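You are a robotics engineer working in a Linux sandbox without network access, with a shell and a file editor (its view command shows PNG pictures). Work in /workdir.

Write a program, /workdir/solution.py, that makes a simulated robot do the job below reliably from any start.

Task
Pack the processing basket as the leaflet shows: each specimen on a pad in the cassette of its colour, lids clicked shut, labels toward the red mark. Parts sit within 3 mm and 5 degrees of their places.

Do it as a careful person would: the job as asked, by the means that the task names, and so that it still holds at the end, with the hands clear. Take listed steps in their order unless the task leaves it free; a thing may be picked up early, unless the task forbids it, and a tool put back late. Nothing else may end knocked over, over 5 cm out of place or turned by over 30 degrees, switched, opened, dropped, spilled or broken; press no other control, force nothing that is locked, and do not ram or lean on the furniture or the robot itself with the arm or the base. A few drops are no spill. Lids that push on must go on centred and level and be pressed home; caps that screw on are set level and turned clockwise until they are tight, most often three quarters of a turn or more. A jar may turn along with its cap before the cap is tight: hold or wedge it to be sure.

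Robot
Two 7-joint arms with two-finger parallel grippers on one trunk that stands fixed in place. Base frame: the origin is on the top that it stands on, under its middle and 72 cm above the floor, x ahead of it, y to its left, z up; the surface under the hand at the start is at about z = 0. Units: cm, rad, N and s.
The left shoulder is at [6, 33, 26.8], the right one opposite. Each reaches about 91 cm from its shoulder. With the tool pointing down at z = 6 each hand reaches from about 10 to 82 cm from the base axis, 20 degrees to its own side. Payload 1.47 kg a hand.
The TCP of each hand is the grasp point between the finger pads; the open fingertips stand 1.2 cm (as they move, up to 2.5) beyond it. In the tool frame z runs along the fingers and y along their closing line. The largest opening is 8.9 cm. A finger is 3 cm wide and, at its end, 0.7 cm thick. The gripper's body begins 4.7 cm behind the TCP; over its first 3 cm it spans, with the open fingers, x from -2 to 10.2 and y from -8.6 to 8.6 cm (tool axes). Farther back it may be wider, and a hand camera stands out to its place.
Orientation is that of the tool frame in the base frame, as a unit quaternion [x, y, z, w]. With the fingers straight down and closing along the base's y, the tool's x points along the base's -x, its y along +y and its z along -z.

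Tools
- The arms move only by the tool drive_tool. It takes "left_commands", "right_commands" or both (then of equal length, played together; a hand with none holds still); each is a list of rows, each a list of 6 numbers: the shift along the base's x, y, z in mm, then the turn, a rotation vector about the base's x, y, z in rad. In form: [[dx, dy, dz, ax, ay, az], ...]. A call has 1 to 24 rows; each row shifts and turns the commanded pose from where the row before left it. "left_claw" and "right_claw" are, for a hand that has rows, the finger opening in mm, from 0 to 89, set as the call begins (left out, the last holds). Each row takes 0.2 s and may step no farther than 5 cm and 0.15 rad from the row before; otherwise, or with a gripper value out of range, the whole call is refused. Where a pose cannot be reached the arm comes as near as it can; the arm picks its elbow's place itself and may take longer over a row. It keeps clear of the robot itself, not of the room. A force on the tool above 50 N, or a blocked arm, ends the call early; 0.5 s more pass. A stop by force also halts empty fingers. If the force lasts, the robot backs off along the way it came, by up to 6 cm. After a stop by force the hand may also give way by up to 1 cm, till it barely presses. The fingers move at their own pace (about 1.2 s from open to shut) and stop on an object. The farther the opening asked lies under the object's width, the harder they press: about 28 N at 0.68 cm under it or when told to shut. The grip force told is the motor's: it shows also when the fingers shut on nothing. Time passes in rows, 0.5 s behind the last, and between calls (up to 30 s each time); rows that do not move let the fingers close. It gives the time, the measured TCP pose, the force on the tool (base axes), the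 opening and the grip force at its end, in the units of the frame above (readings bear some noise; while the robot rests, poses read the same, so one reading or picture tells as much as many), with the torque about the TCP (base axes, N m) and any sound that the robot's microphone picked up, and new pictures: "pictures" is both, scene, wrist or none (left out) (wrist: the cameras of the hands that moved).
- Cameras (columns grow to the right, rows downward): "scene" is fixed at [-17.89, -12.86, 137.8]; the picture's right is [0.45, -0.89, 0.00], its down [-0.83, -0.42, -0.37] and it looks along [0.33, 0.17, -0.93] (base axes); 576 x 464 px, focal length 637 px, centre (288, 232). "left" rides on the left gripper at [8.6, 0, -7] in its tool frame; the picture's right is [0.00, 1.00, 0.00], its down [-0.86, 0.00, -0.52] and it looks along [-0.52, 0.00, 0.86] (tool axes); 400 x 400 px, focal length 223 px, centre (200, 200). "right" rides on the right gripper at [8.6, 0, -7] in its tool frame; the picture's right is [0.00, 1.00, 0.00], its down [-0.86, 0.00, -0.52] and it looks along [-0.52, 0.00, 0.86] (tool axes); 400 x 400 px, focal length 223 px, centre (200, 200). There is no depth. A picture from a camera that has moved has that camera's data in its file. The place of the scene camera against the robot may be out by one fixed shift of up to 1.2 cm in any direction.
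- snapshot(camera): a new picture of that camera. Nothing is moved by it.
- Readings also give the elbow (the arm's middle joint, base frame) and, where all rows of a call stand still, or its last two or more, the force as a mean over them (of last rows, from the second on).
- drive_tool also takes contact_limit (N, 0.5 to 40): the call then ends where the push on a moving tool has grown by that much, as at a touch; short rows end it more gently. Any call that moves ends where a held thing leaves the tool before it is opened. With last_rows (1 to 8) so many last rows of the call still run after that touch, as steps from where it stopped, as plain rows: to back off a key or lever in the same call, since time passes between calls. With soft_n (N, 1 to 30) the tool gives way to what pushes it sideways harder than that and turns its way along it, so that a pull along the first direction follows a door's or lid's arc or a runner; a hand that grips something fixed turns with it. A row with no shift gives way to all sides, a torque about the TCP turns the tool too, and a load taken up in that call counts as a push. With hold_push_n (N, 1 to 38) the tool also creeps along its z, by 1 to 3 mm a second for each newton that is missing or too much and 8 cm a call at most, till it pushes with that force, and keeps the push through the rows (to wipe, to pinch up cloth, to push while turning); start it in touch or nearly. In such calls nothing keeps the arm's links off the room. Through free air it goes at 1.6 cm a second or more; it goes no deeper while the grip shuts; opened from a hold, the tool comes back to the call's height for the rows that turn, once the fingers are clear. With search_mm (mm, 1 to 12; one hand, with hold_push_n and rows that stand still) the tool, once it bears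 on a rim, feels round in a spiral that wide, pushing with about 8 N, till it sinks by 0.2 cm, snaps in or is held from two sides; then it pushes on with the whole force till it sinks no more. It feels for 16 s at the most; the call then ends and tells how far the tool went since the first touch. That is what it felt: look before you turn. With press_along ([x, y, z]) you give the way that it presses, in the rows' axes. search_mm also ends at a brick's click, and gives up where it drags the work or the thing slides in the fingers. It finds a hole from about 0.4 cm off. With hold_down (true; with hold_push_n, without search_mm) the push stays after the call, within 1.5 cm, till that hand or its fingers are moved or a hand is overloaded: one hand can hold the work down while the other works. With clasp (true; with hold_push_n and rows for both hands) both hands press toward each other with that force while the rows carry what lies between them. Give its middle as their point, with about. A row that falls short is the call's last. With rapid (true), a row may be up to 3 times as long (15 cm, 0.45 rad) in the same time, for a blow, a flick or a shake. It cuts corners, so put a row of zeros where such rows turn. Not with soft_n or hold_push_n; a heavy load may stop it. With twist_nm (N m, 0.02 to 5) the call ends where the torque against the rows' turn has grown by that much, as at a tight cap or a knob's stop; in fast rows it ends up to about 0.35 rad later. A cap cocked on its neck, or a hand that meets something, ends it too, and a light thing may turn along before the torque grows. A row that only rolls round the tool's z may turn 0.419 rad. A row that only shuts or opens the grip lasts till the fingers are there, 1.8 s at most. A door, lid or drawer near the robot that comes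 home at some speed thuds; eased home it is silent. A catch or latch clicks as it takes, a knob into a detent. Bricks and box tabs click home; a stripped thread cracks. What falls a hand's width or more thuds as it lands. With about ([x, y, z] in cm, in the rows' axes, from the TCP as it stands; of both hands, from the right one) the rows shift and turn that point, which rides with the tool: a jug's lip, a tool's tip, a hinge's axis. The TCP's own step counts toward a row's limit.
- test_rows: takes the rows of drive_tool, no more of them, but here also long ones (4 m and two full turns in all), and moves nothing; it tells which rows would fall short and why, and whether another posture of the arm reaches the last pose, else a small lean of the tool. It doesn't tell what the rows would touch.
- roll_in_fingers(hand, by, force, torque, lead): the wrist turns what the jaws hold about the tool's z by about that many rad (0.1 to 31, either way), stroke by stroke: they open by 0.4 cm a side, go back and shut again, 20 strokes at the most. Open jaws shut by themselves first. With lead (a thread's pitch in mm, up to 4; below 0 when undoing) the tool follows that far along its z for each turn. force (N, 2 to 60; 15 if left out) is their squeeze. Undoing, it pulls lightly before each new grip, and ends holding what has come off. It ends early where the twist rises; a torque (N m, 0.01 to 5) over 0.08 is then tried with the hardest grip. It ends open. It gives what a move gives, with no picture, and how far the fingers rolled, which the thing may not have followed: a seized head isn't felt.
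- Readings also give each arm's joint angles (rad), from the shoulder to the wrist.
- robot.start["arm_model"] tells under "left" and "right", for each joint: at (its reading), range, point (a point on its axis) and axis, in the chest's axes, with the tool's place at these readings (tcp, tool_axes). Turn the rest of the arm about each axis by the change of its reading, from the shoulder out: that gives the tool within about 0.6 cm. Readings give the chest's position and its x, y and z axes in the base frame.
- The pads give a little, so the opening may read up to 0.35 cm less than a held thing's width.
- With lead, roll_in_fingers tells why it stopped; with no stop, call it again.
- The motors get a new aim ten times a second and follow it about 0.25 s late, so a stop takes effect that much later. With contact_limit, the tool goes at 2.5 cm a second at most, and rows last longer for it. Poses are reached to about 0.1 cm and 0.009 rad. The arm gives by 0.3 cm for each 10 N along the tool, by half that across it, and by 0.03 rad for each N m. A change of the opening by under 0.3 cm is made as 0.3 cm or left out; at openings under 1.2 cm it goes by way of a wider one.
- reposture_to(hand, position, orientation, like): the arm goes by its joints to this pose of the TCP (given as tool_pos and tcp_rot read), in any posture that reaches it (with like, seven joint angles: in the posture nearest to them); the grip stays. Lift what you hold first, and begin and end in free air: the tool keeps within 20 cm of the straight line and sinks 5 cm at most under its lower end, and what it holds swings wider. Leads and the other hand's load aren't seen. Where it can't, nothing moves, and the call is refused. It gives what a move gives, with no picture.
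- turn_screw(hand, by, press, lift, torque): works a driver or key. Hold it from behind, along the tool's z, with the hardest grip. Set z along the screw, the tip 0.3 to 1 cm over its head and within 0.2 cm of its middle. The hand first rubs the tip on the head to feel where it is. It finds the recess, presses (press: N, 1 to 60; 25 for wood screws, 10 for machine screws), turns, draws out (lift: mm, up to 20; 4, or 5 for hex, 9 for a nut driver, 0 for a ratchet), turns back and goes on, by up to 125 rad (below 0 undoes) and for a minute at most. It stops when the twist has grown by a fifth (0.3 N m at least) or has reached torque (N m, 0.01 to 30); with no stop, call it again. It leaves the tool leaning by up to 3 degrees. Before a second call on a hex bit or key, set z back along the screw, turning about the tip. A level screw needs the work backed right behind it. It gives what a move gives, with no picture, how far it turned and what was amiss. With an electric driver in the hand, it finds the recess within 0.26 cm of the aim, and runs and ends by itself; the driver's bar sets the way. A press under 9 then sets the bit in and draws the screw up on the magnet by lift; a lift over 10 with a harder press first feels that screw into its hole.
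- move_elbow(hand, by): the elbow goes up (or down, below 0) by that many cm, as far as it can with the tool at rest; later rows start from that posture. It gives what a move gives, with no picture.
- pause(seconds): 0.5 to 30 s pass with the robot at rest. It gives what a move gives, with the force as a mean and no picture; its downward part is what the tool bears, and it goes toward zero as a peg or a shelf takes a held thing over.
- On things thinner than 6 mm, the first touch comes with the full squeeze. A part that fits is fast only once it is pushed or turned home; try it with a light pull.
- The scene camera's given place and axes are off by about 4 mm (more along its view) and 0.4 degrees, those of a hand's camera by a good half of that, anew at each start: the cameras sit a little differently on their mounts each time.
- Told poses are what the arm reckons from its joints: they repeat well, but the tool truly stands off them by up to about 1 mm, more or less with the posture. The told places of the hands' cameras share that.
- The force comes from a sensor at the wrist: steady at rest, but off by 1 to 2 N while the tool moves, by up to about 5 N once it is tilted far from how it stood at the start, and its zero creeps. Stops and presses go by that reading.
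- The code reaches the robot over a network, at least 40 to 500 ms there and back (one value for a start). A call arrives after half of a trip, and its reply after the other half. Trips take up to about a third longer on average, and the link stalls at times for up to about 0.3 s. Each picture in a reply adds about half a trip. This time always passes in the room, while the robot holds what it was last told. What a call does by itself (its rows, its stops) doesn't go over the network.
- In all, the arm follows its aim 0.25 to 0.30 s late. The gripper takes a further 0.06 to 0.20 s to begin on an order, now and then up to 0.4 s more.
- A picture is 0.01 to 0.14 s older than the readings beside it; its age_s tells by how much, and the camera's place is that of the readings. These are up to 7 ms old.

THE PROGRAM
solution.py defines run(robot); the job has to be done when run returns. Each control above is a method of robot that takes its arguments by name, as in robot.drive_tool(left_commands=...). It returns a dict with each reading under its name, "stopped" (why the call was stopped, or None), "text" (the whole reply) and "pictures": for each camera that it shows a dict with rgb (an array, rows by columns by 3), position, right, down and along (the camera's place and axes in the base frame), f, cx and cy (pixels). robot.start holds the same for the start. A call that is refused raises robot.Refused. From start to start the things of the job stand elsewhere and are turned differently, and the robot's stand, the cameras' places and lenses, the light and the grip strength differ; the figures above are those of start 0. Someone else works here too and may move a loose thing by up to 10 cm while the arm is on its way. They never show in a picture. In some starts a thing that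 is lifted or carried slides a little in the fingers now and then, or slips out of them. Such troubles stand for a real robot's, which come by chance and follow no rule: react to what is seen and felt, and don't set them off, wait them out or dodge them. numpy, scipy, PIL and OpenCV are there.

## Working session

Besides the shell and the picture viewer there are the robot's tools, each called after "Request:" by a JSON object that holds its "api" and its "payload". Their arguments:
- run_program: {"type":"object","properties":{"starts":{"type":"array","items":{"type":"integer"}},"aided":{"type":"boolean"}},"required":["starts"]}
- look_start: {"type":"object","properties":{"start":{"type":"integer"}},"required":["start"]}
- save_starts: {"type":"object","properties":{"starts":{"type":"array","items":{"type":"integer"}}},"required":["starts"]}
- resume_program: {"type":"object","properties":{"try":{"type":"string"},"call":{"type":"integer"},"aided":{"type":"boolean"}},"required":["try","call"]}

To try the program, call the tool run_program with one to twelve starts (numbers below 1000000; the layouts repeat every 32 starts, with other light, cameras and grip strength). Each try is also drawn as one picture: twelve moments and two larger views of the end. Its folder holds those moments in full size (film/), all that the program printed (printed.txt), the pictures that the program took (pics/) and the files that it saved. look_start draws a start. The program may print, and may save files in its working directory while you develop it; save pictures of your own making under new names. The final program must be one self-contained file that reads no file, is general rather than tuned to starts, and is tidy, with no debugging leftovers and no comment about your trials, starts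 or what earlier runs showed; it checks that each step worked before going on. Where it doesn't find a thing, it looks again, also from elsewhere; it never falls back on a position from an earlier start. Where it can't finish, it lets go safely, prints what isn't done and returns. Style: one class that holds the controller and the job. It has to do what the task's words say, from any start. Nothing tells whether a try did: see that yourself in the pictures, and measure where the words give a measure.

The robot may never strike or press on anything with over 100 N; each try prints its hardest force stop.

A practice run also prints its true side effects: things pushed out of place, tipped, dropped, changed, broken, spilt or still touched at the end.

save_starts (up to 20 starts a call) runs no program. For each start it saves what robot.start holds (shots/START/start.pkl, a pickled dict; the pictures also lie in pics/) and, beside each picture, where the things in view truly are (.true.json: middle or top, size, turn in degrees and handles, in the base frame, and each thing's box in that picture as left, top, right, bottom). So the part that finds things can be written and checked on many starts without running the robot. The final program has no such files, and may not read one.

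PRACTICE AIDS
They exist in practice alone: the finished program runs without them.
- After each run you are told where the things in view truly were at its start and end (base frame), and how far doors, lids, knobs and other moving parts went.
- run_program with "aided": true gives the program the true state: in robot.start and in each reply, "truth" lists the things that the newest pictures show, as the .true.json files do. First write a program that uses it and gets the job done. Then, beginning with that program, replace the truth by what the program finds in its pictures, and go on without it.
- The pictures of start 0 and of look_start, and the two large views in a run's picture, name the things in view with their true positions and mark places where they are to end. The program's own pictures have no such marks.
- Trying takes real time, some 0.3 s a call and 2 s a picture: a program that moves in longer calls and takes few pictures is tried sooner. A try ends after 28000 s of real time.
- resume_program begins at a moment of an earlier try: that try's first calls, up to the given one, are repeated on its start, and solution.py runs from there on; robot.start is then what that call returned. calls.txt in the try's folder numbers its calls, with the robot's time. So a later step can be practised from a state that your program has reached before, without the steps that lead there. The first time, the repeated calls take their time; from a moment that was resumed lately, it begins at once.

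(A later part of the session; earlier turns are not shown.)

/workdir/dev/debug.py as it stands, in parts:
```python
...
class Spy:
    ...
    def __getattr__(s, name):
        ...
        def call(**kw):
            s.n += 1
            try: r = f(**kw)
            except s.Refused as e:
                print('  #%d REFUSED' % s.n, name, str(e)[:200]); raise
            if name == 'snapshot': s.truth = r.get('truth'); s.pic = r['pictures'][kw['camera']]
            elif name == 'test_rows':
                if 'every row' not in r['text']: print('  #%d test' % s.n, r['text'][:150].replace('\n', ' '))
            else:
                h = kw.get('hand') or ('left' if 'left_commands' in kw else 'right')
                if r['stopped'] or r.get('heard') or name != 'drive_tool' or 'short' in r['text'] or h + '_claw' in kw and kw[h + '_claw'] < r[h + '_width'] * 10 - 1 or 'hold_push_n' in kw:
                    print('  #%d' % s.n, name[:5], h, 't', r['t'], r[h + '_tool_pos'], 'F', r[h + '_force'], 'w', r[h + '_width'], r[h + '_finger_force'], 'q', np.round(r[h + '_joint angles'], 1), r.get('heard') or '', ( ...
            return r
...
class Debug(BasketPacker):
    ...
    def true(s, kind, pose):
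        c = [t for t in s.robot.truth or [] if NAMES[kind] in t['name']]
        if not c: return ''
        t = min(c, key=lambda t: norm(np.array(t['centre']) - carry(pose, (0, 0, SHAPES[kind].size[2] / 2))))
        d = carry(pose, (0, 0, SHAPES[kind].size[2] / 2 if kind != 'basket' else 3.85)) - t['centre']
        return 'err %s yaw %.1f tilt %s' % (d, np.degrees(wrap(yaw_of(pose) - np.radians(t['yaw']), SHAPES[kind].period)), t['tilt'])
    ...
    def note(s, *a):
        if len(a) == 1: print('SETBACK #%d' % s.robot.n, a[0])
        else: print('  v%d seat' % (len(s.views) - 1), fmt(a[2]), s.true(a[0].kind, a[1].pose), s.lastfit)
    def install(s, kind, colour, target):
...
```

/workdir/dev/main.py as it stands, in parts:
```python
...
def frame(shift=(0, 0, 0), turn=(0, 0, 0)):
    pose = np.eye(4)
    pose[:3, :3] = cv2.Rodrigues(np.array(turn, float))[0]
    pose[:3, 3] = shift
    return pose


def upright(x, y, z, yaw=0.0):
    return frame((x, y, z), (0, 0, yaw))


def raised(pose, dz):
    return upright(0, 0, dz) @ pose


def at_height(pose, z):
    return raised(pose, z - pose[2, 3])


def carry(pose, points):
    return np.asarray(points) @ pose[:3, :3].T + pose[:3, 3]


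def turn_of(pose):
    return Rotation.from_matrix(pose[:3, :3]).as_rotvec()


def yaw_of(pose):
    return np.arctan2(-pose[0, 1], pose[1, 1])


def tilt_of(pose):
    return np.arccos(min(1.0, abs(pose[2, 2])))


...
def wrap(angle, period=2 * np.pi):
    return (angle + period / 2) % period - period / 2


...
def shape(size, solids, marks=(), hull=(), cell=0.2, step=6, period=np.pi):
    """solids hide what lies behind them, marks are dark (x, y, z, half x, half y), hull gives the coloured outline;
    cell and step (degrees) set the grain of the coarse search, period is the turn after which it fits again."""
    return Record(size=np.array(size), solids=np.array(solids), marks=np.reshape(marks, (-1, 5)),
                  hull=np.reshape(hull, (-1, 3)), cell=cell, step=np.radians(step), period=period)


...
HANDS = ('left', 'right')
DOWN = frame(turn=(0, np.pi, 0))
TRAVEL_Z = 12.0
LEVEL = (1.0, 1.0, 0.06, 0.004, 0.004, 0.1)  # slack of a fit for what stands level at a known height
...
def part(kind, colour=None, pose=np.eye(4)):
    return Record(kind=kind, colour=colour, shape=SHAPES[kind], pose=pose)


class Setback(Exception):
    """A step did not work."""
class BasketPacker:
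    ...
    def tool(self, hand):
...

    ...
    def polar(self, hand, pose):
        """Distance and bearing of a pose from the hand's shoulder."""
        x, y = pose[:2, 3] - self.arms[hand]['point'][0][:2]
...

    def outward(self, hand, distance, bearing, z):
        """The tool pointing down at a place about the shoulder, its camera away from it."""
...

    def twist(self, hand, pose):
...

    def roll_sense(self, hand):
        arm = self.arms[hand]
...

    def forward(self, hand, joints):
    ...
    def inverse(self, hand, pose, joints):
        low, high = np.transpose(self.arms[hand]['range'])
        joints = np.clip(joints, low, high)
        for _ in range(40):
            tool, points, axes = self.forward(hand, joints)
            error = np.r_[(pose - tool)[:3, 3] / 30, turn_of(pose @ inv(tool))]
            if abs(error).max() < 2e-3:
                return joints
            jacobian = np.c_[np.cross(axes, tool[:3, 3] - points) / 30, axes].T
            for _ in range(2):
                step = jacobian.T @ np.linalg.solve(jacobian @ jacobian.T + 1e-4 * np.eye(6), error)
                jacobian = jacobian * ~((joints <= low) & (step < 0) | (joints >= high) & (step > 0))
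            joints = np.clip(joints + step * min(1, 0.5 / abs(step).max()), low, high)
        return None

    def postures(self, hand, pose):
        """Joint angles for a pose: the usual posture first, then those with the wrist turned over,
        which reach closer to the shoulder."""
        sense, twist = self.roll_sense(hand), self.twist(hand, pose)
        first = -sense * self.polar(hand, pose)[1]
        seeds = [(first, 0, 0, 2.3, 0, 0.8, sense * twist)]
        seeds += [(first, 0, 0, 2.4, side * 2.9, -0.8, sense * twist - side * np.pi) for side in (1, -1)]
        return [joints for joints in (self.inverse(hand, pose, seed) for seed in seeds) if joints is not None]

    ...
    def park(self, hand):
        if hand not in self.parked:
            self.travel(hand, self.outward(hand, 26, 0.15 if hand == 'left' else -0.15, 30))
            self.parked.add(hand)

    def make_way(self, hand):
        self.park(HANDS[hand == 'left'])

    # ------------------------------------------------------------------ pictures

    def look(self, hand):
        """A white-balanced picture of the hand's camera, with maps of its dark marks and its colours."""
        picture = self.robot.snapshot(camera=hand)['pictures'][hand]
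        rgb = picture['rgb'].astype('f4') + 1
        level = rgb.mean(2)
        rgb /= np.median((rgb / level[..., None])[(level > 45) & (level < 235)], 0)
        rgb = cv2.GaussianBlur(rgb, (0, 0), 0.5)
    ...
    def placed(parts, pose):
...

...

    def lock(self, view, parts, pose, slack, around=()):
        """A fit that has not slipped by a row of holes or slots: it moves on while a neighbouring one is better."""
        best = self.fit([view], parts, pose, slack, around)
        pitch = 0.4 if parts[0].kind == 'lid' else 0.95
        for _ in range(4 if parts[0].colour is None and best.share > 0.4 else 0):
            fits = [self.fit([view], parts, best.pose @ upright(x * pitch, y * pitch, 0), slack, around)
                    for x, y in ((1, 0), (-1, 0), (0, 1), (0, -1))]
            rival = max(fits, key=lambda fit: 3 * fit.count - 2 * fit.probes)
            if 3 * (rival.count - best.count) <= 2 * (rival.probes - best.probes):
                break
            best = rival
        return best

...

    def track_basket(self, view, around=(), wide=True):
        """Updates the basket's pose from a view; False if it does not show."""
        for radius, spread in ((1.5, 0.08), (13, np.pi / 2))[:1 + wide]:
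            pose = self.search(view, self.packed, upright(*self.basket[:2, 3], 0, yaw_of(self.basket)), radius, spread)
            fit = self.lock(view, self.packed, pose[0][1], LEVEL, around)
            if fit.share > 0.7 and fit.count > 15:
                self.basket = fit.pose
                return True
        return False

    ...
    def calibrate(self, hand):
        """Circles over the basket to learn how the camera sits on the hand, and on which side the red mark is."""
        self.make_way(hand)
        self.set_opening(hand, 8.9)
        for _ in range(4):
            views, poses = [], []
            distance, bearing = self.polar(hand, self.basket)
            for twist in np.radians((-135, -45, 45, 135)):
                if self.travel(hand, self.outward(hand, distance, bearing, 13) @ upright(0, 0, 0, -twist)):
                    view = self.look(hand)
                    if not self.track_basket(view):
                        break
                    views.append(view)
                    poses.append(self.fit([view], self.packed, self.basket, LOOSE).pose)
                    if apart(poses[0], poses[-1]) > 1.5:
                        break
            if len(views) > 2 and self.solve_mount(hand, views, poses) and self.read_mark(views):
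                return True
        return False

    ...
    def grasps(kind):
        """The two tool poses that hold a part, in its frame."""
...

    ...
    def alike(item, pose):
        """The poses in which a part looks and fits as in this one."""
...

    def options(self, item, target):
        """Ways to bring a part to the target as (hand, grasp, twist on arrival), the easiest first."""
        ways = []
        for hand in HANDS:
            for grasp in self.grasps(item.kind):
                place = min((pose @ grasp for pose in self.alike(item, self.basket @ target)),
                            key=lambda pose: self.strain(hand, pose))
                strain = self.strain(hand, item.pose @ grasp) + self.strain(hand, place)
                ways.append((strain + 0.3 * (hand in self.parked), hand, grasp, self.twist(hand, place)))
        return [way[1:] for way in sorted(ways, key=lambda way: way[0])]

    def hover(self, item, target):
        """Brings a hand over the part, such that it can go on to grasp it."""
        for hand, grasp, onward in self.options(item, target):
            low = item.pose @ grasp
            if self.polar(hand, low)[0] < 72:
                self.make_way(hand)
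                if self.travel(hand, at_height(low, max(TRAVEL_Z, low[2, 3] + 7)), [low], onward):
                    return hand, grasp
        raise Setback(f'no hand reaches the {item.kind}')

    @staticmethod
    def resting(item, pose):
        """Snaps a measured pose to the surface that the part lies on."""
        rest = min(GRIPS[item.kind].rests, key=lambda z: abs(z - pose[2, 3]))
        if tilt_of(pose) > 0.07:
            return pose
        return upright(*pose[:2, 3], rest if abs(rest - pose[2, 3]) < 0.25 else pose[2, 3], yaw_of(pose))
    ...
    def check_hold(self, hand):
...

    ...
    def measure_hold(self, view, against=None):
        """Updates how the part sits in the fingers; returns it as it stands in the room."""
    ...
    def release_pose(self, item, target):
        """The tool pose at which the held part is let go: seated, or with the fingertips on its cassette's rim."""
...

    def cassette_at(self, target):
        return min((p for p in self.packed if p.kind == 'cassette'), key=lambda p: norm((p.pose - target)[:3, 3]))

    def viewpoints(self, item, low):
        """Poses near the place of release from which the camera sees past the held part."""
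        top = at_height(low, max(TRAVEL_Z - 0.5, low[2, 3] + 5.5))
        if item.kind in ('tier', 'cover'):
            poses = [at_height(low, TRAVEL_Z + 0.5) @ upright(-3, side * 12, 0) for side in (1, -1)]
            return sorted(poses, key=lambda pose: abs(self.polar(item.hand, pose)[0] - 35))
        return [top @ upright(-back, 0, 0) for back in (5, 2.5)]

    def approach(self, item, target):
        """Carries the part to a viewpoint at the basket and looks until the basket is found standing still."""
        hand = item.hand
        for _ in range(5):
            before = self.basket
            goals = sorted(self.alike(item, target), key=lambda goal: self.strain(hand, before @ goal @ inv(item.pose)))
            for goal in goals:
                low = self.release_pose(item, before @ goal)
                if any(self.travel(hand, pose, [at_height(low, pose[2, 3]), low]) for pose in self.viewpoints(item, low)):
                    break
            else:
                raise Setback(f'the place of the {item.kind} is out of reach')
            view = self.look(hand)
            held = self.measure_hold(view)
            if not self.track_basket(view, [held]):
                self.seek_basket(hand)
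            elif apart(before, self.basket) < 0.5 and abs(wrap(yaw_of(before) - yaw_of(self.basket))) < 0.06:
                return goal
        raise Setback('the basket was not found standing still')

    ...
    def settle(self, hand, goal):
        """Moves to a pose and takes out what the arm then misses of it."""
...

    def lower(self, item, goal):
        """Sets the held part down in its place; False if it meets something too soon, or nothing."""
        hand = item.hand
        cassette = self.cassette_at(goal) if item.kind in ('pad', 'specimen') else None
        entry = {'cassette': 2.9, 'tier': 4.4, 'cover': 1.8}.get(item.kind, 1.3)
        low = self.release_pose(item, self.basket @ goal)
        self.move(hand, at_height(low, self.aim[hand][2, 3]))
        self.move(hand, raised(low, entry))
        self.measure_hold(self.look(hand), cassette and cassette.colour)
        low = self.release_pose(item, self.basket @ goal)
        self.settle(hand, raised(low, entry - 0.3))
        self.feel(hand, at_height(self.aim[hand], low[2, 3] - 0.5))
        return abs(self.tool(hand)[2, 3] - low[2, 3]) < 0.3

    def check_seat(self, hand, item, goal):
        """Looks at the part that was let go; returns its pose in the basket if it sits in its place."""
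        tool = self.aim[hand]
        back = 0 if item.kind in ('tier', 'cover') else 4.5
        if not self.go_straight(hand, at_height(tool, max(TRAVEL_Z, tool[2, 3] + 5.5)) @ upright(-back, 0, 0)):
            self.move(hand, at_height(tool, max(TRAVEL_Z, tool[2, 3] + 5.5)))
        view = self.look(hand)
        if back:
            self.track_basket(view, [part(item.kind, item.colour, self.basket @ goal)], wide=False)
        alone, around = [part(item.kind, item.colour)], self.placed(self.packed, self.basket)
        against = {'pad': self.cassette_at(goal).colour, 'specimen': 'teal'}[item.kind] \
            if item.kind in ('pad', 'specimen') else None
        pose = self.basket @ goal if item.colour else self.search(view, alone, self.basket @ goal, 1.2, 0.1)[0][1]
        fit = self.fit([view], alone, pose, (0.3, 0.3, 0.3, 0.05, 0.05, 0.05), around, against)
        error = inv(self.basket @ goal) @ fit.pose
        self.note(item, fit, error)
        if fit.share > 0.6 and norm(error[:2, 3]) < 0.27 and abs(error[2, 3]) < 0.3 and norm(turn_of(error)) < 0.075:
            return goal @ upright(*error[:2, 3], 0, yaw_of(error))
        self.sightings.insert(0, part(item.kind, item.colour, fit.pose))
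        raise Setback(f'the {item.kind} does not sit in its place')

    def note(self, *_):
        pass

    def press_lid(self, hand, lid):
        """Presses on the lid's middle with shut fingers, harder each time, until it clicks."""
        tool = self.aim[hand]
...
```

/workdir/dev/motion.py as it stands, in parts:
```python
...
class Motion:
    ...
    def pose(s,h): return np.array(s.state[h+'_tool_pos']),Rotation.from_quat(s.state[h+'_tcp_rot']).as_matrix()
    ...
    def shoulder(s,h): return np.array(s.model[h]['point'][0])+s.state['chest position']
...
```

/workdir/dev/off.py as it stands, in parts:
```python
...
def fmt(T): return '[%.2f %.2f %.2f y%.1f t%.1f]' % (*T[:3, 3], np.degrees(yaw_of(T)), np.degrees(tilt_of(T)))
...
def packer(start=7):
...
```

```bash
cd /workdir; cp dev/main.py dev/main_v1.py; python3 - <<'EOF'
s=open('dev/main.py').read()
a=s.index("    def postures(self"); b=s.index("    # ------------------------------------------------------------------ pictures")
new='''    def posture(self, hand, pose, wrist):
        """Joint angles with the elbow up, or None. wrist is 0 for the usual posture and 1 or -1 for those
        with the wrist turned over, which reach closer to the shoulder."""
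        sense = self.roll_sense(hand)
        roll = wrap(sense * self.twist(hand, pose) - np.pi * wrist)
        seed = (-sense * self.polar(hand, pose)[1], 0, 0, 2.3, 2.9 * wrist, -0.8 if wrist else 0.8)
        for last in (roll, -roll)[:1 + (abs(roll) > 2.8)]:
            joints = self.inverse(hand, pose, seed + (last,))
            if joints is not None and self.wrist(joints) == wrist:
                return joints
        return None

    @staticmethod
    def wrist(joints):
        return int(np.sign(joints[4])) if joints[5] < 0 else 0

    def plans(self, hand, poses):
        """(strain, joint angles at the first pose) for each posture that serves all the poses, the easiest first."""
        plans = []
        for wrist in (0, 1, -1):
            postures = [self.posture(hand, pose, wrist) for pose in poses]
            if all(joints is not None for joints in postures):
                strain = max(3 * abs(np.sin(joints[4])) + 3 * max(0, 1.2 - joints[3]) for joints in postures)
                plans.append((strain + abs(wrist) + 0.2 * (wrist != self.wrist(self.joints(hand))), postures[0]))
        return sorted(plans, key=lambda plan: plan[0])

    def strain(self, hand, pose):
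        """How awkward a pose is for this hand; its camera is best on the robot's side, but clear of it."""
        camera = carry(pose, (10, 0, 0))[:2]
        crowding = sum(max(0, 17 - norm(camera - body)) for body in ((0, 0), self.arms[hand]['point'][0][:2]))
        plans = self.plans(hand, [pose])
        return (plans[0][0] if plans else np.inf) + crowding / 2 + norm(camera) / 50

    # ------------------------------------------------------------------ motion

    @staticmethod
    def between(start, goal, step=3.5):
        """Poses along a straight line."""
        shift, turn = (goal - start)[:3, 3], turn_of(goal @ inv(start))
        count = max(1, int(np.ceil(max(norm(shift) / step, norm(turn) / 0.14))))
        return [frame(start[:3, 3] + shift * k, turn * k) @ frame(turn=turn_of(start))
                for k in np.arange(1, count + 1) / count]

    def rows(self, hand, path):
        return [np.r_[(b - a)[:3, 3] * 10, turn_of(b @ inv(a))].tolist() for a, b in zip([self.aim[hand]] + path, path)]

    def arrive(self, hand, reply, goal):
        """Takes in the reply to a move; False if it ended early."""
        self.state.update({'heard': None, **reply})
        self.parked.discard(hand)
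        whole = not reply['stopped'] and 'short' not in reply['text']
        self.aim[hand] = goal if whole and goal is not None else self.tool(hand)
        self.check_hold(hand)
        return whole

    def drive(self, hand, path, **options):
        for first in range(0, len(path), 24):
            piece = path[first:first + 24]
            reply = self.robot.drive_tool(**{hand + '_commands': self.rows(hand, piece)}, **options)
            if not self.arrive(hand, reply, None if 'hold_push_n' in options else piece[-1]):
                return False
        return True

    def move(self, hand, goal, step=3.5):
        if not self.drive(hand, self.between(self.aim[hand], goal, step) + [goal]):
            raise Setback(f'the {hand} hand was stopped on its way')

    def feel(self, hand, goal, step=0.15, force=3):
        """Moves slowly to the goal; True if something is touched before."""
        return not self.drive(hand, self.between(self.aim[hand], goal, step), contact_limit=force)

    def set_opening(self, hand, opening):
        self.drive(hand, [self.aim[hand]], **{hand + '_claw': min(89.0, opening * 10)})

    def reachable(self, hand, path):
        return not path or 'fall short' not in self.robot.test_rows(**{hand + '_commands': self.rows(hand, path)})['text']

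    def swing(self, hand, joints, goal=None):
        """Goes by the joints; between two postures with the same wrist the tool stays level and does not sink."""
        goal = self.forward(hand, joints)[0] if goal is None else goal
        try:
            reply = self.robot.reposture_to(hand=hand, position=goal[:3, 3].tolist(), like=joints.tolist(),
                                            orientation=Rotation.from_matrix(goal[:3, :3]).as_quat().tolist())
        except self.robot.Refused:
            return False
        if not self.arrive(hand, reply, goal):
            raise Setback(f'the {hand} hand was stopped on its way')
        return True

    def turn_wrist(self, hand, wrist):
        """Changes the wrist's posture in small steps near the shoulder, where the tool has room to swing."""
        while (now := self.wrist(self.joints(hand))) != wrist:
            gate = self.outward(hand, 22, np.clip(self.polar(hand, self.aim[hand])[1], -0.4, 0.4), TRAVEL_Z + 1)
            ends = [self.posture(hand, gate, side) for side in (now, 0 if now else wrist)]
            if not all(self.swing(hand, joints) for joints in np.linspace(*ends, 4)):
                return False
        return True

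    def rise(self, hand):
        if self.aim[hand][2, 3] < TRAVEL_Z - 0.1:
            self.move(hand, at_height(self.aim[hand], TRAVEL_Z))

    def travel(self, hand, goal, then=()):
        """Goes to a pose above everything, in a posture that also serves for the poses that are to follow."""
        for _, joints in self.plans(hand, [goal, *then]):
            self.rise(hand)
            if self.turn_wrist(hand, self.wrist(joints)) and self.swing(hand, joints, goal) \\
                    and self.reachable(hand, list(then)):
                return True
        return False

    def park(self, hand):
        if hand not in self.parked:
            self.travel(hand, self.outward(hand, 26, 0.15 if hand == 'left' else -0.15, 30))
            self.parked.add(hand)

    def make_way(self, hand):
        self.park(HANDS[hand == 'left'])

'''
s=s[:a]+new+s[b:]
s=s.replace("TRAVEL_Z = 12.0","TRAVEL_Z = 13.0")
s=s.replace("""        low, high = np.transpose(self.arms[hand]['range'])
""","""        low, high = np.transpose(self.arms[hand]['range']) + [[0.02], [-0.02]]
""")
open('dev/main.py','w').write(s)
EOF
cat > /tmp/t2.py <<'EOF'
import sys; sys.path.insert(0,'/workdir/dev')
from off import *
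b=packer(); h='right'
def P(r,bear,z,tw): return b.outward(h,r,bear,z)@upright(0,0,0,-tw)
t=time.process_time()
for r in (10,13,16,19,20,21,22,25,40,60,68,72):
    for tw in (0,0.1,-0.1,1.5,3.14):
        print(r,tw,[(round(s,2),q.round(1).tolist()) for s,q in b.plans(h,[P(r,0.2,13,tw),P(r,0.2,3.3,tw)])])
print(time.process_time()-t)
g=b.outward(h,22,0.1,14)
for w in (1,-1):
    e=[b.posture(h,g,s) for s in (0,w)]
    for q in np.linspace(*e,7):
        T=b.forward(h,q)[0]; print(q,fmt(T), carry(T,(10,0,-8))[2].round(1))
EOF
python3 /tmp/t2.py
```

```text
10 0 [(np.float64(1.52), [0.4, -0.7, -0.1, 2.9, 3.0, -0.9, -2.9]), (np.float64(1.52), [-0.0, -0.7, 0.1, 2.9, -3.0, -0.9, 2.9])]
10 0.1 [(np.float64(1.54), [-0.1, -0.7, 0.1, 2.9, -3.0, -0.9, 2.8]), (np.float64(1.64), [0.5, -0.7, -0.2, 2.9, 3.0, -0.9, -3.0])]
10 -0.1 [(np.float64(1.54), [0.5, -0.7, -0.1, 2.9, 3.0, -0.9, -2.8]), (np.float64(1.64), [-0.1, -0.7, 0.2, 2.9, -3.0, -0.9, 3.0])]
10 1.5 [(np.float64(1.54), [0.5, -0.7, -0.1, 2.9, 3.0, -0.9, 1.9]), (np.float64(1.54), [-0.1, -0.7, 0.1, 2.9, -3.0, -0.9, 1.4])]
10 3.14 [(np.float64(1.54), [0.5, -0.7, -0.1, 2.9, 3.0, -0.9, 0.2]), (np.float64(1.54), [-0.1, -0.7, 0.1, 2.9, -3.0, -0.9, -0.2])]
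13 0 [(np.float64(1.53), [0.4, -0.5, -0.2, 2.8, 3.0, -0.8, -3.0]), (np.float64(1.53), [-0.0, -0.5, 0.2, 2.8, -3.0, -0.8, 3.0])]
13 0.1 [(np.float64(1.55), [-0.1, -0.5, 0.2, 2.8, -3.0, -0.8, 2.8]), (np.float64(1.66), [0.5, -0.5, -0.2, 2.8, 3.0, -0.8, -3.0])]
13 -0.1 [(np.float64(1.55), [0.5, -0.5, -0.2, 2.8, 3.0, -0.8, -2.8]), (np.float64(1.66), [-0.1, -0.5, 0.2, 2.8, -3.0, -0.8, 3.0])]
13 1.5 [(np.float64(1.55), [0.5, -0.5, -0.2, 2.8, 3.0, -0.8, 1.8]), (np.float64(1.55), [-0.1, -0.5, 0.2, 2.8, -3.0, -0.8, 1.4])]
13 3.14 [(np.float64(1.55), [0.5, -0.5, -0.2, 2.8, 3.0, -0.8, 0.2]), (np.float64(1.55), [-0.1, -0.5, 0.2, 2.8, -3.0, -0.8, -0.2])]
16 0 [(np.float64(1.52), [0.5, -0.4, -0.2, 2.7, 3.0, -0.8, -3.0]), (np.float64(1.52), [-0.1, -0.4, 0.2, 2.7, -3.0, -0.8, 3.0])]
16 0.1 [(np.float64(1.54), [-0.1, -0.4, 0.2, 2.7, -3.0, -0.8, 2.9]), (np.float64(1.66), [0.5, -0.4, -0.2, 2.7, 3.0, -0.8, -3.0])]
16 -0.1 [(np.float64(1.54), [0.5, -0.4, -0.2, 2.7, 3.0, -0.8, -2.9]), (np.float64(1.66), [-0.1, -0.4, 0.3, 2.7, -3.0, -0.8, 3.0])]
16 1.5 [(np.float64(1.54), [0.5, -0.4, -0.2, 2.7, 3.0, -0.8, 1.8]), (np.float64(1.54), [-0.1, -0.4, 0.2, 2.7, -3.0, -0.8, 1.5])]
16 3.14 [(np.float64(1.54), [0.5, -0.4, -0.2, 2.7, 3.0, -0.8, 0.2]), (np.float64(1.54), [-0.1, -0.4, 0.2, 2.7, -3.0, -0.8, -0.2])]
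19 0 [(np.float64(1.54), [0.5, -0.3, -0.3, 2.6, 3.0, -0.8, -3.0]), (np.float64(1.54), [-0.1, -0.3, 0.3, 2.6, -3.0, -0.8, 3.0]), (np.float64(2.74), [0.2, -1.0, -0.0, 3.1, -0.0, 1.1, -0.0])]
19 0.1 [(np.float64(1.56), [-0.2, -0.3, 0.3, 2.6, -3.0, -0.8, 2.9]), (np.float64(1.72), [0.6, -0.3, -0.4, 2.6, 3.0, -0.8, -3.0]), (np.float64(2.74), [0.2, -1.0, -0.0, 3.1, -0.0, 1.1, -0.1])]
19 -0.1 [(np.float64(1.58), [0.6, -0.3, -0.3, 2.6, 3.0, -0.8, -2.9]), (np.float64(1.68), [-0.3, -0.3, 0.4, 2.6, -3.0, -0.8, 3.0]), (np.float64(2.74), [0.2, -1.0, -0.0, 3.1, -0.0, 1.1, 0.1])]
19 1.5 [(np.float64(1.56), [-0.2, -0.3, 0.3, 2.6, -3.0, -0.8, 1.5]), (np.float64(1.56), [0.6, -0.3, -0.3, 2.6, 3.0, -0.8, 1.8]), (np.float64(2.74), [0.2, -1.0, -0.0, 3.1, -0.0, 1.1, -1.5])]
19 3.14 [(np.float64(1.56), [-0.2, -0.3, 0.3, 2.6, -3.0, -0.8, -0.2]), (np.float64(1.57), [0.6, -0.3, -0.3, 2.6, 3.0, -0.8, 0.2]), (np.float64(2.75), [0.4, -1.1, -0.2, 3.1, -0.2, 1.1, -3.0])]
20 0 [(np.float64(1.59), [-0.2, -0.3, 0.3, 2.6, -3.0, -0.8, 3.0]), (np.float64(1.59), [0.6, -0.3, -0.3, 2.6, 3.0, -0.8, -3.0]), (np.float64(2.37), [0.2, -1.0, -0.0, 3.1, -0.0, 1.1, -0.0])]
20 0.1 [(np.float64(1.58), [-0.2, -0.3, 0.3, 2.6, -3.0, -0.8, 2.9]), (np.float64(1.84), [0.7, -0.3, -0.4, 2.6, 3.0, -0.8, -3.0]), (np.float64(2.37), [0.2, -1.0, -0.0, 3.1, -0.0, 1.1, -0.1])]
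20 -0.1 [(np.float64(1.59), [0.6, -0.3, -0.3, 2.6, 3.0, -0.8, -2.9]), (np.float64(1.76), [-0.3, -0.3, 0.4, 2.6, -3.0, -0.8, 3.0]), (np.float64(2.37), [0.2, -1.0, -0.0, 3.1, -0.0, 1.1, 0.1])]
20 1.5 [(np.float64(1.58), [-0.2, -0.3, 0.3, 2.6, -3.0, -0.8, 1.5]), (np.float64(1.59), [0.6, -0.3, -0.3, 2.6, 3.0, -0.8, 1.8]), (np.float64(2.37), [0.2, -1.0, -0.0, 3.1, -0.0, 1.1, -1.5])]
20 3.14 [(np.float64(1.58), [-0.2, -0.3, 0.3, 2.6, -3.0, -0.8, -0.2]), (np.float64(1.59), [0.6, -0.3, -0.3, 2.6, 3.0, -0.8, 0.2]), (np.float64(2.29), [0.4, -1.0, -0.2, 3.1, -0.2, 1.1, -3.0])]
21 0 [(np.float64(1.42), [0.2, -0.9, -0.0, 3.0, -0.0, 1.0, -0.0]), (np.float64(1.59), [0.6, -0.2, -0.4, 2.6, 3.0, -0.8, -3.0]), (np.float64(1.6), [-0.2, -0.2, 0.4, 2.6, -3.0, -0.8, 3.0])]
21 0.1 [(np.float64(1.42), [0.2, -0.9, -0.0, 3.0, -0.0, 1.0, -0.1]), (np.float64(1.6), [-0.2, -0.2, 0.4, 2.6, -3.0, -0.8, 2.9])]
21 -0.1 [(np.float64(1.42), [0.2, -0.9, -0.0, 3.0, -0.0, 1.0, 0.1]), (np.float64(1.59), [0.6, -0.2, -0.4, 2.6, 3.0, -0.8, -2.9])]
21 1.5 [(np.float64(1.42), [0.2, -0.9, -0.0, 3.0, -0.0, 1.0, -1.5]), (np.float64(1.59), [0.6, -0.2, -0.4, 2.6, 3.0, -0.8, 1.8]), (np.float64(1.6), [-0.2, -0.2, 0.4, 2.6, -3.0, -0.8, 1.5])]
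21 3.14 [(np.float64(1.59), [0.6, -0.2, -0.4, 2.6, 3.0, -0.8, 0.2]), (np.float64(1.6), [-0.2, -0.2, 0.4, 2.6, -3.0, -0.8, -0.2]), (np.float64(1.63), [0.4, -0.9, -0.2, 3.0, -0.2, 1.0, -3.0])]
22 0 [(np.float64(0.0), [0.2, -0.8, -0.0, 3.0, -0.0, 1.0, -0.0]), (np.float64(1.56), [-0.3, -0.2, 0.4, 2.5, -3.0, -0.8, 3.0]), (np.float64(1.56), [0.7, -0.2, -0.4, 2.5, 3.0, -0.8, -3.0])]
22 0.1 [(np.float64(0.0), [0.2, -0.8, -0.0, 3.0, -0.0, 1.0, -0.1]), (np.float64(1.56), [-0.3, -0.2, 0.4, 2.5, -3.0, -0.8, 2.9])]
22 -0.1 [(np.float64(0.0), [0.2, -0.8, -0.0, 3.0, -0.0, 1.0, 0.1]), (np.float64(1.56), [0.7, -0.2, -0.4, 2.5, 3.0, -0.8, -2.9])]
22 1.5 [(np.float64(0.0), [0.2, -0.8, -0.0, 3.0, -0.0, 1.0, -1.5]), (np.float64(1.56), [-0.3, -0.2, 0.4, 2.5, -3.0, -0.8, 1.5]), (np.float64(1.56), [0.7, -0.2, -0.4, 2.5, 3.0, -0.8, 1.8])]
22 3.14 [(np.float64(0.67), [0.4, -0.9, -0.2, 3.0, -0.2, 1.0, -3.0]), (np.float64(1.56), [-0.3, -0.2, 0.4, 2.5, -3.0, -0.8, -0.2]), (np.float64(1.56), [0.7, -0.2, -0.4, 2.5, 3.0, -0.8, 0.2])]
25 0 [(np.float64(0.0), [0.2, -0.7, -0.0, 2.9, -0.0, 0.9, -0.0]), (np.float64(1.75), [1.1, -0.1, -0.9, 2.4, 3.0, -0.8, -3.0]), (np.float64(1.75), [-0.7, -0.1, 0.9, 2.4, -3.0, -0.8, 3.0])]
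25 0.1 [(np.float64(0.0), [0.2, -0.7, -0.0, 2.9, -0.0, 0.9, -0.1]), (np.float64(1.75), [-0.7, -0.1, 0.8, 2.4, -3.0, -0.8, 2.9])]
25 -0.1 [(np.float64(0.0), [0.2, -0.7, -0.0, 2.9, -0.0, 0.9, 0.1]), (np.float64(1.75), [1.1, -0.1, -0.8, 2.4, 3.0, -0.8, -2.9])]
25 1.5 [(np.float64(0.0), [0.2, -0.7, -0.0, 2.9, -0.0, 0.9, -1.5]), (np.float64(1.75), [-0.7, -0.1, 0.9, 2.4, -3.0, -0.8, 1.5]), (np.float64(1.75), [1.1, -0.1, -0.8, 2.4, 3.0, -0.8, 1.8])]
25 3.14 [(np.float64(0.6), [0.4, -0.7, -0.2, 2.9, -0.2, 0.9, -3.0]), (np.float64(1.75), [-0.7, -0.1, 0.9, 2.4, -3.0, -0.8, -0.2]), (np.float64(1.75), [1.1, -0.1, -0.8, 2.4, 3.0, -0.8, 0.2])]
40 0 [(np.float64(0.0), [0.2, -0.1, -0.0, 2.4, -0.0, 0.8, -0.0])]
40 0.1 [(np.float64(0.0), [0.2, -0.1, -0.0, 2.4, -0.0, 0.8, -0.1]), (np.float64(1.57), [0.4, 0.4, -0.3, 1.8, -3.0, -0.9, 2.9])]
40 -0.1 [(np.float64(0.0), [0.2, -0.1, -0.0, 2.4, -0.0, 0.8, 0.1]), (np.float64(1.57), [-0.0, 0.4, 0.3, 1.8, 3.0, -0.9, -2.9])]
40 1.5 [(np.float64(0.0), [0.2, -0.1, -0.0, 2.4, -0.0, 0.8, -1.5]), (np.float64(1.54), [0.0, 0.4, 0.2, 1.8, 3.0, -0.9, 1.7]), (np.float64(1.54), [0.4, 0.4, -0.2, 1.8, -3.0, -0.9, 1.5])]
40 3.14 [(np.float64(0.52), [1.2, -0.2, -1.0, 2.4, -0.2, 0.8, -3.0]), (np.float64(1.54), [0.0, 0.4, 0.2, 1.8, 3.0, -0.9, 0.1]), (np.float64(1.54), [0.4, 0.4, -0.2, 1.8, -3.0, -0.9, -0.1])]
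60 0 [(np.float64(0.0), [0.2, 0.5, -0.0, 1.6, 0.0, 1.0, -0.0])]
60 0.1 [(np.float64(0.0), [0.2, 0.5, -0.0, 1.6, 0.0, 1.0, -0.1])]
60 -0.1 [(np.float64(0.0), [0.2, 0.5, -0.0, 1.6, 0.0, 1.0, 0.1])]
60 1.5 [(np.float64(0.0), [0.2, 0.5, -0.0, 1.6, 0.0, 1.0, -1.5])]
60 3.14 [(np.float64(0.56), [-0.0, 0.5, 0.3, 1.6, -0.2, 1.0, -3.0])]
68 0 [(np.float64(0.41), [0.2, 0.9, -0.0, 1.1, 0.0, 1.2, -0.0])]
68 0.1 [(np.float64(0.41), [0.2, 0.9, -0.0, 1.1, 0.0, 1.2, -0.1])]
68 -0.1 [(np.float64(0.41), [0.2, 0.9, -0.0, 1.1, 0.0, 1.2, 0.1])]
68 1.5 [(np.float64(0.41), [0.2, 0.9, -0.0, 1.1, 0.0, 1.2, -1.5])]
68 3.14 [(np.float64(1.13), [0.0, 0.9, 0.3, 1.1, -0.2, 1.2, -3.0])]
72 0 []
72 0.1 []
72 -0.1 []
72 1.5 []
72 3.14 []
2.522786758
[ 0.1  -0.86 -0.    2.98 -0.    1.03 -0.  ] [27.89 -30.80 14.00 y-174.3 t0.0] 22.0
[ 0.18 -0.76 -0.07  2.91  0.5   0.72 -0.5 ] [36.37 -23.55 19.14 y-160.2 t28.6] 29.8
[ 0.26 -0.65 -0.14  2.83  1.01  0.41 -0.99] [44.28 -24.52 24.16 y-156.5 t47.8] 36.3
[ 0.34 -0.54 -0.2   2.75  1.51  0.1  -1.49] [48.14 -30.96 24.52 y-166.6 t53.6] 37.1
[ 0.42 -0.44 -0.27  2.68  2.01 -0.2  -1.99] [45.53 -36.97 20.22 y-179.2 t45.2] 33.0
[ 0.5  -0.33 -0.34  2.6   2.52 -0.51 -2.49] [37.39 -37.40 15.18 y178.1 t25.7] 26.6
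[ 0.58 -0.22 -0.41  2.53  3.02 -0.82 -2.98] [27.89 -30.81 14.01 y-174.3 t0.0] 22.0
[ 0.1  -0.86 -0.    2.98 -0.    1.03 -0.  ] [27.89 -30.80 14.00 y-174.3 t0.0] 22.0
[ 0.02 -0.76  0.07  2.91 -0.5   0.72  0.5 ] [37.64 -36.23 19.13 y171.7 t28.6] 29.8
[-0.06 -0.65  0.14  2.83 -1.01  0.41  0.99] [45.20 -33.71 24.16 y167.9 t47.8] 36.3
[-0.14 -0.54  0.21  2.75 -1.51  0.1   1.49] [47.69 -26.62 24.51 y178.1 t53.6] 37.1
[-0.22 -0.44  0.27  2.68 -2.01 -0.2   1.99] [43.95 -21.25 20.21 y-169.4 t45.2] 32.9
[-0.3  -0.33  0.34  2.6  -2.52 -0.51  2.49] [35.88 -22.45 15.17 y-166.6 t25.7] 26.6
[-0.38 -0.22  0.41  2.53 -3.02 -0.82  2.98] [27.89 -30.80 14.01 y-174.3 t0.0] 22.0
```

```bash
cd /workdir; python3 - <<'EOF'
s=open('dev/main.py').read()
def sub(a,b,new):
    global s
    i=s.index(a); j=s.index(b,i); s=s[:i]+new+s[j:]
def rep(a,b):
    global s
    assert a in s, a
    s=s.replace(a,b)
sub("    def options(self","    @staticmethod\n    def resting",'''    def hover(self, item, target):
        """Brings over the part the hand that can most easily take it and bring it to the target."""
        ways = []
        for hand in HANDS:
            for grasp in self.grasps(item.kind):
                place = min(self.strain(hand, pose @ grasp) for pose in self.alike(item, self.basket @ target))
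                ways.append((self.strain(hand, item.pose @ grasp) + place + 0.3 * (hand in self.parked), hand, grasp))
        for strain, hand, grasp in sorted(ways, key=lambda way: way[0]):
            low = item.pose @ grasp
            if np.isfinite(strain):
                self.make_way(hand)
                if self.travel(hand, at_height(low, max(TRAVEL_Z, low[2, 3] + 7)), [low]):
                    return hand, grasp
        raise Setback(f'no hand reaches the {item.kind}')

''')
rep("pitch = 0.4 if parts[0].kind == 'lid' else 0.95","pitch = 0.4 if parts[0].kind in ('cassette', 'lid') else 0.95")
sub("    def cassette_at(self","    def approach",'''    def cassette_at(self, target):
        """The uppermost cassette on the target's side of the basket."""
        return [p for p in self.packed if p.kind == 'cassette' and p.pose[0, 3] * target[0, 3] > 0][-1]

    def backdrop(self, item, target):
        """The colour against which a part shows in its place."""
        return self.cassette_at(target).colour if item.kind == 'pad' else 'teal' if item.kind == 'specimen' else None

    def viewpoints(self, item, low):
        """Poses near the place of release from which the camera sees past the held part."""
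        top = at_height(low, max(TRAVEL_Z, low[2, 3] + 5.5))
        if item.kind in ('tier', 'cover'):
            return sorted((top @ upright(-3, side * 12, 0) for side in (1, -1)), key=lambda pose: self.strain(item.hand, pose))
        return [top @ upright(-back, 0, 0) for back in (5, 2.5)]

''')
sub("    def lower(self","    def note",'''    def lower(self, item, goal):
        """Sets the held part down, feeling round if it catches on an edge; False if it does not get there."""
        hand = item.hand
        entry, play = {'cassette': (2.9, 0.8), 'tier': (4.6, 0.8), 'cover': (2.0, 0.6)}.get(item.kind, (1.3, 0.3))
        low = self.release_pose(item, self.basket @ goal)
        self.move(hand, at_height(low, self.aim[hand][2, 3]))
        self.move(hand, raised(low, entry))
        view = self.look(hand)
        held = self.measure_hold(view, self.backdrop(item, goal))
        fit = self.fit([view], self.packed, self.basket, LEVEL, [held])
        self.note(fit)
        if fit.probes > 30 and fit.share < 0.4:
            return False
        low = self.release_pose(item, self.basket @ goal)
        self.settle(hand, raised(low, entry - 0.3))
        for x, y in ((0, 0), (0, 1), (0, -1), (1, 0), (-1, 0), (1, 1), (-1, -1), (1, -1), (-1, 1)):
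            if x or y:
                self.settle(hand, at_height(low @ upright(0.1 * x, 0.1 * y, 0), self.aim[hand][2, 3] + 0.3))
            self.feel(hand, at_height(self.aim[hand], low[2, 3] - 0.5))
            gap = self.tool(hand)[2, 3] - low[2, 3]
            if gap < play:
                return gap > -0.4
        return False

    def check_seat(self, hand, item, goal):
        """Looks at the part that was let go; returns its pose in the basket if it sits in its place."""
        back = 0 if item.kind in ('tier', 'cover') else 4.5
        self.move(hand, at_height(self.aim[hand], max(TRAVEL_Z, self.aim[hand][2, 3] + 3.5)))
        if self.reachable(hand, [self.aim[hand] @ upright(-back, 0, 0)]):
            self.move(hand, self.aim[hand] @ upright(-back, 0, 0))
        view = self.look(hand)
        if back:
            self.track_basket(view, [part(item.kind, item.colour, self.basket @ goal)], wide=False)
        marked, slack = len(item.shape.marks) > 0, (0.3, 0.3, 0.3, 0.05, 0.05, 0.05)
        fit = self.lock(view, [part(item.kind, None if marked else item.colour)], self.basket @ goal, slack,
                        self.placed(self.packed, self.basket), self.backdrop(item, goal))
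        error = inv(self.basket @ goal) @ fit.pose
        self.note(item, fit, error)
        level = abs(error[2, 3]) / 0.35 + tilt_of(error) / 0.09 < (1.3 if marked else 2.4)
        if fit.share > 0.6 and level and norm(error[:2, 3]) < 0.27 and abs(yaw_of(error)) < 0.07:
            return goal @ upright(*error[:2, 3], 0, yaw_of(error))
        self.sightings.insert(0, part(item.kind, item.colour, fit.pose))
        raise Setback(f'the {item.kind} does not sit in its place')

''')
rep('''    def lock(self, view, parts, pose, slack, around=()):''','''    def lock(self, view, parts, pose, slack, around=(), against=None):''')
rep('''        best = self.fit([view], parts, pose, slack, around)
        pitch''','''        best = self.fit([view], parts, pose, slack, around, against)
        pitch''')
rep("self.outward(hand, distance, bearing, 13) @","self.outward(hand, distance, bearing, TRAVEL_Z) @")
open('dev/main.py','w').write(s)

s=open('dev/debug.py').read()
rep("""        if len(a) == 1: print('SETBACK #%d' % s.robot.n, a[0])
""","""        if len(a) == 1 and isinstance(a[0], Exception): print('SETBACK #%d' % s.robot.n, a[0])
        elif len(a) == 1: print('  v%d entry basket' % (len(s.views) - 1), fmt(inv(s.basket) @ a[0].pose), s.true('basket', a[0].pose), s.lastfit)
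""")
rep("""    def track_basket(s""","""    def lock(s, *a, **k):
        r = super().lock(*a, **k); s.lastfit = '(%d/%d)' % (r.count, r.probes); return r
    def track_basket(s""")
rep("or name != 'drive_tool' or","or")
rep("(r['stopped'] or '')[:110]","(r['stopped'] or '').replace('the force on the tool changed by as much as was asked', 'TOUCH').split('; the commanded')[0][:140]")
open('dev/debug.py','w').write(s)
EOF
cat dev/main.py dev/debug.py > solution.py; python3 -m pyflakes dev/main.py 2>&1 | head
```

```text
python3.13: No module named pyflakes
```

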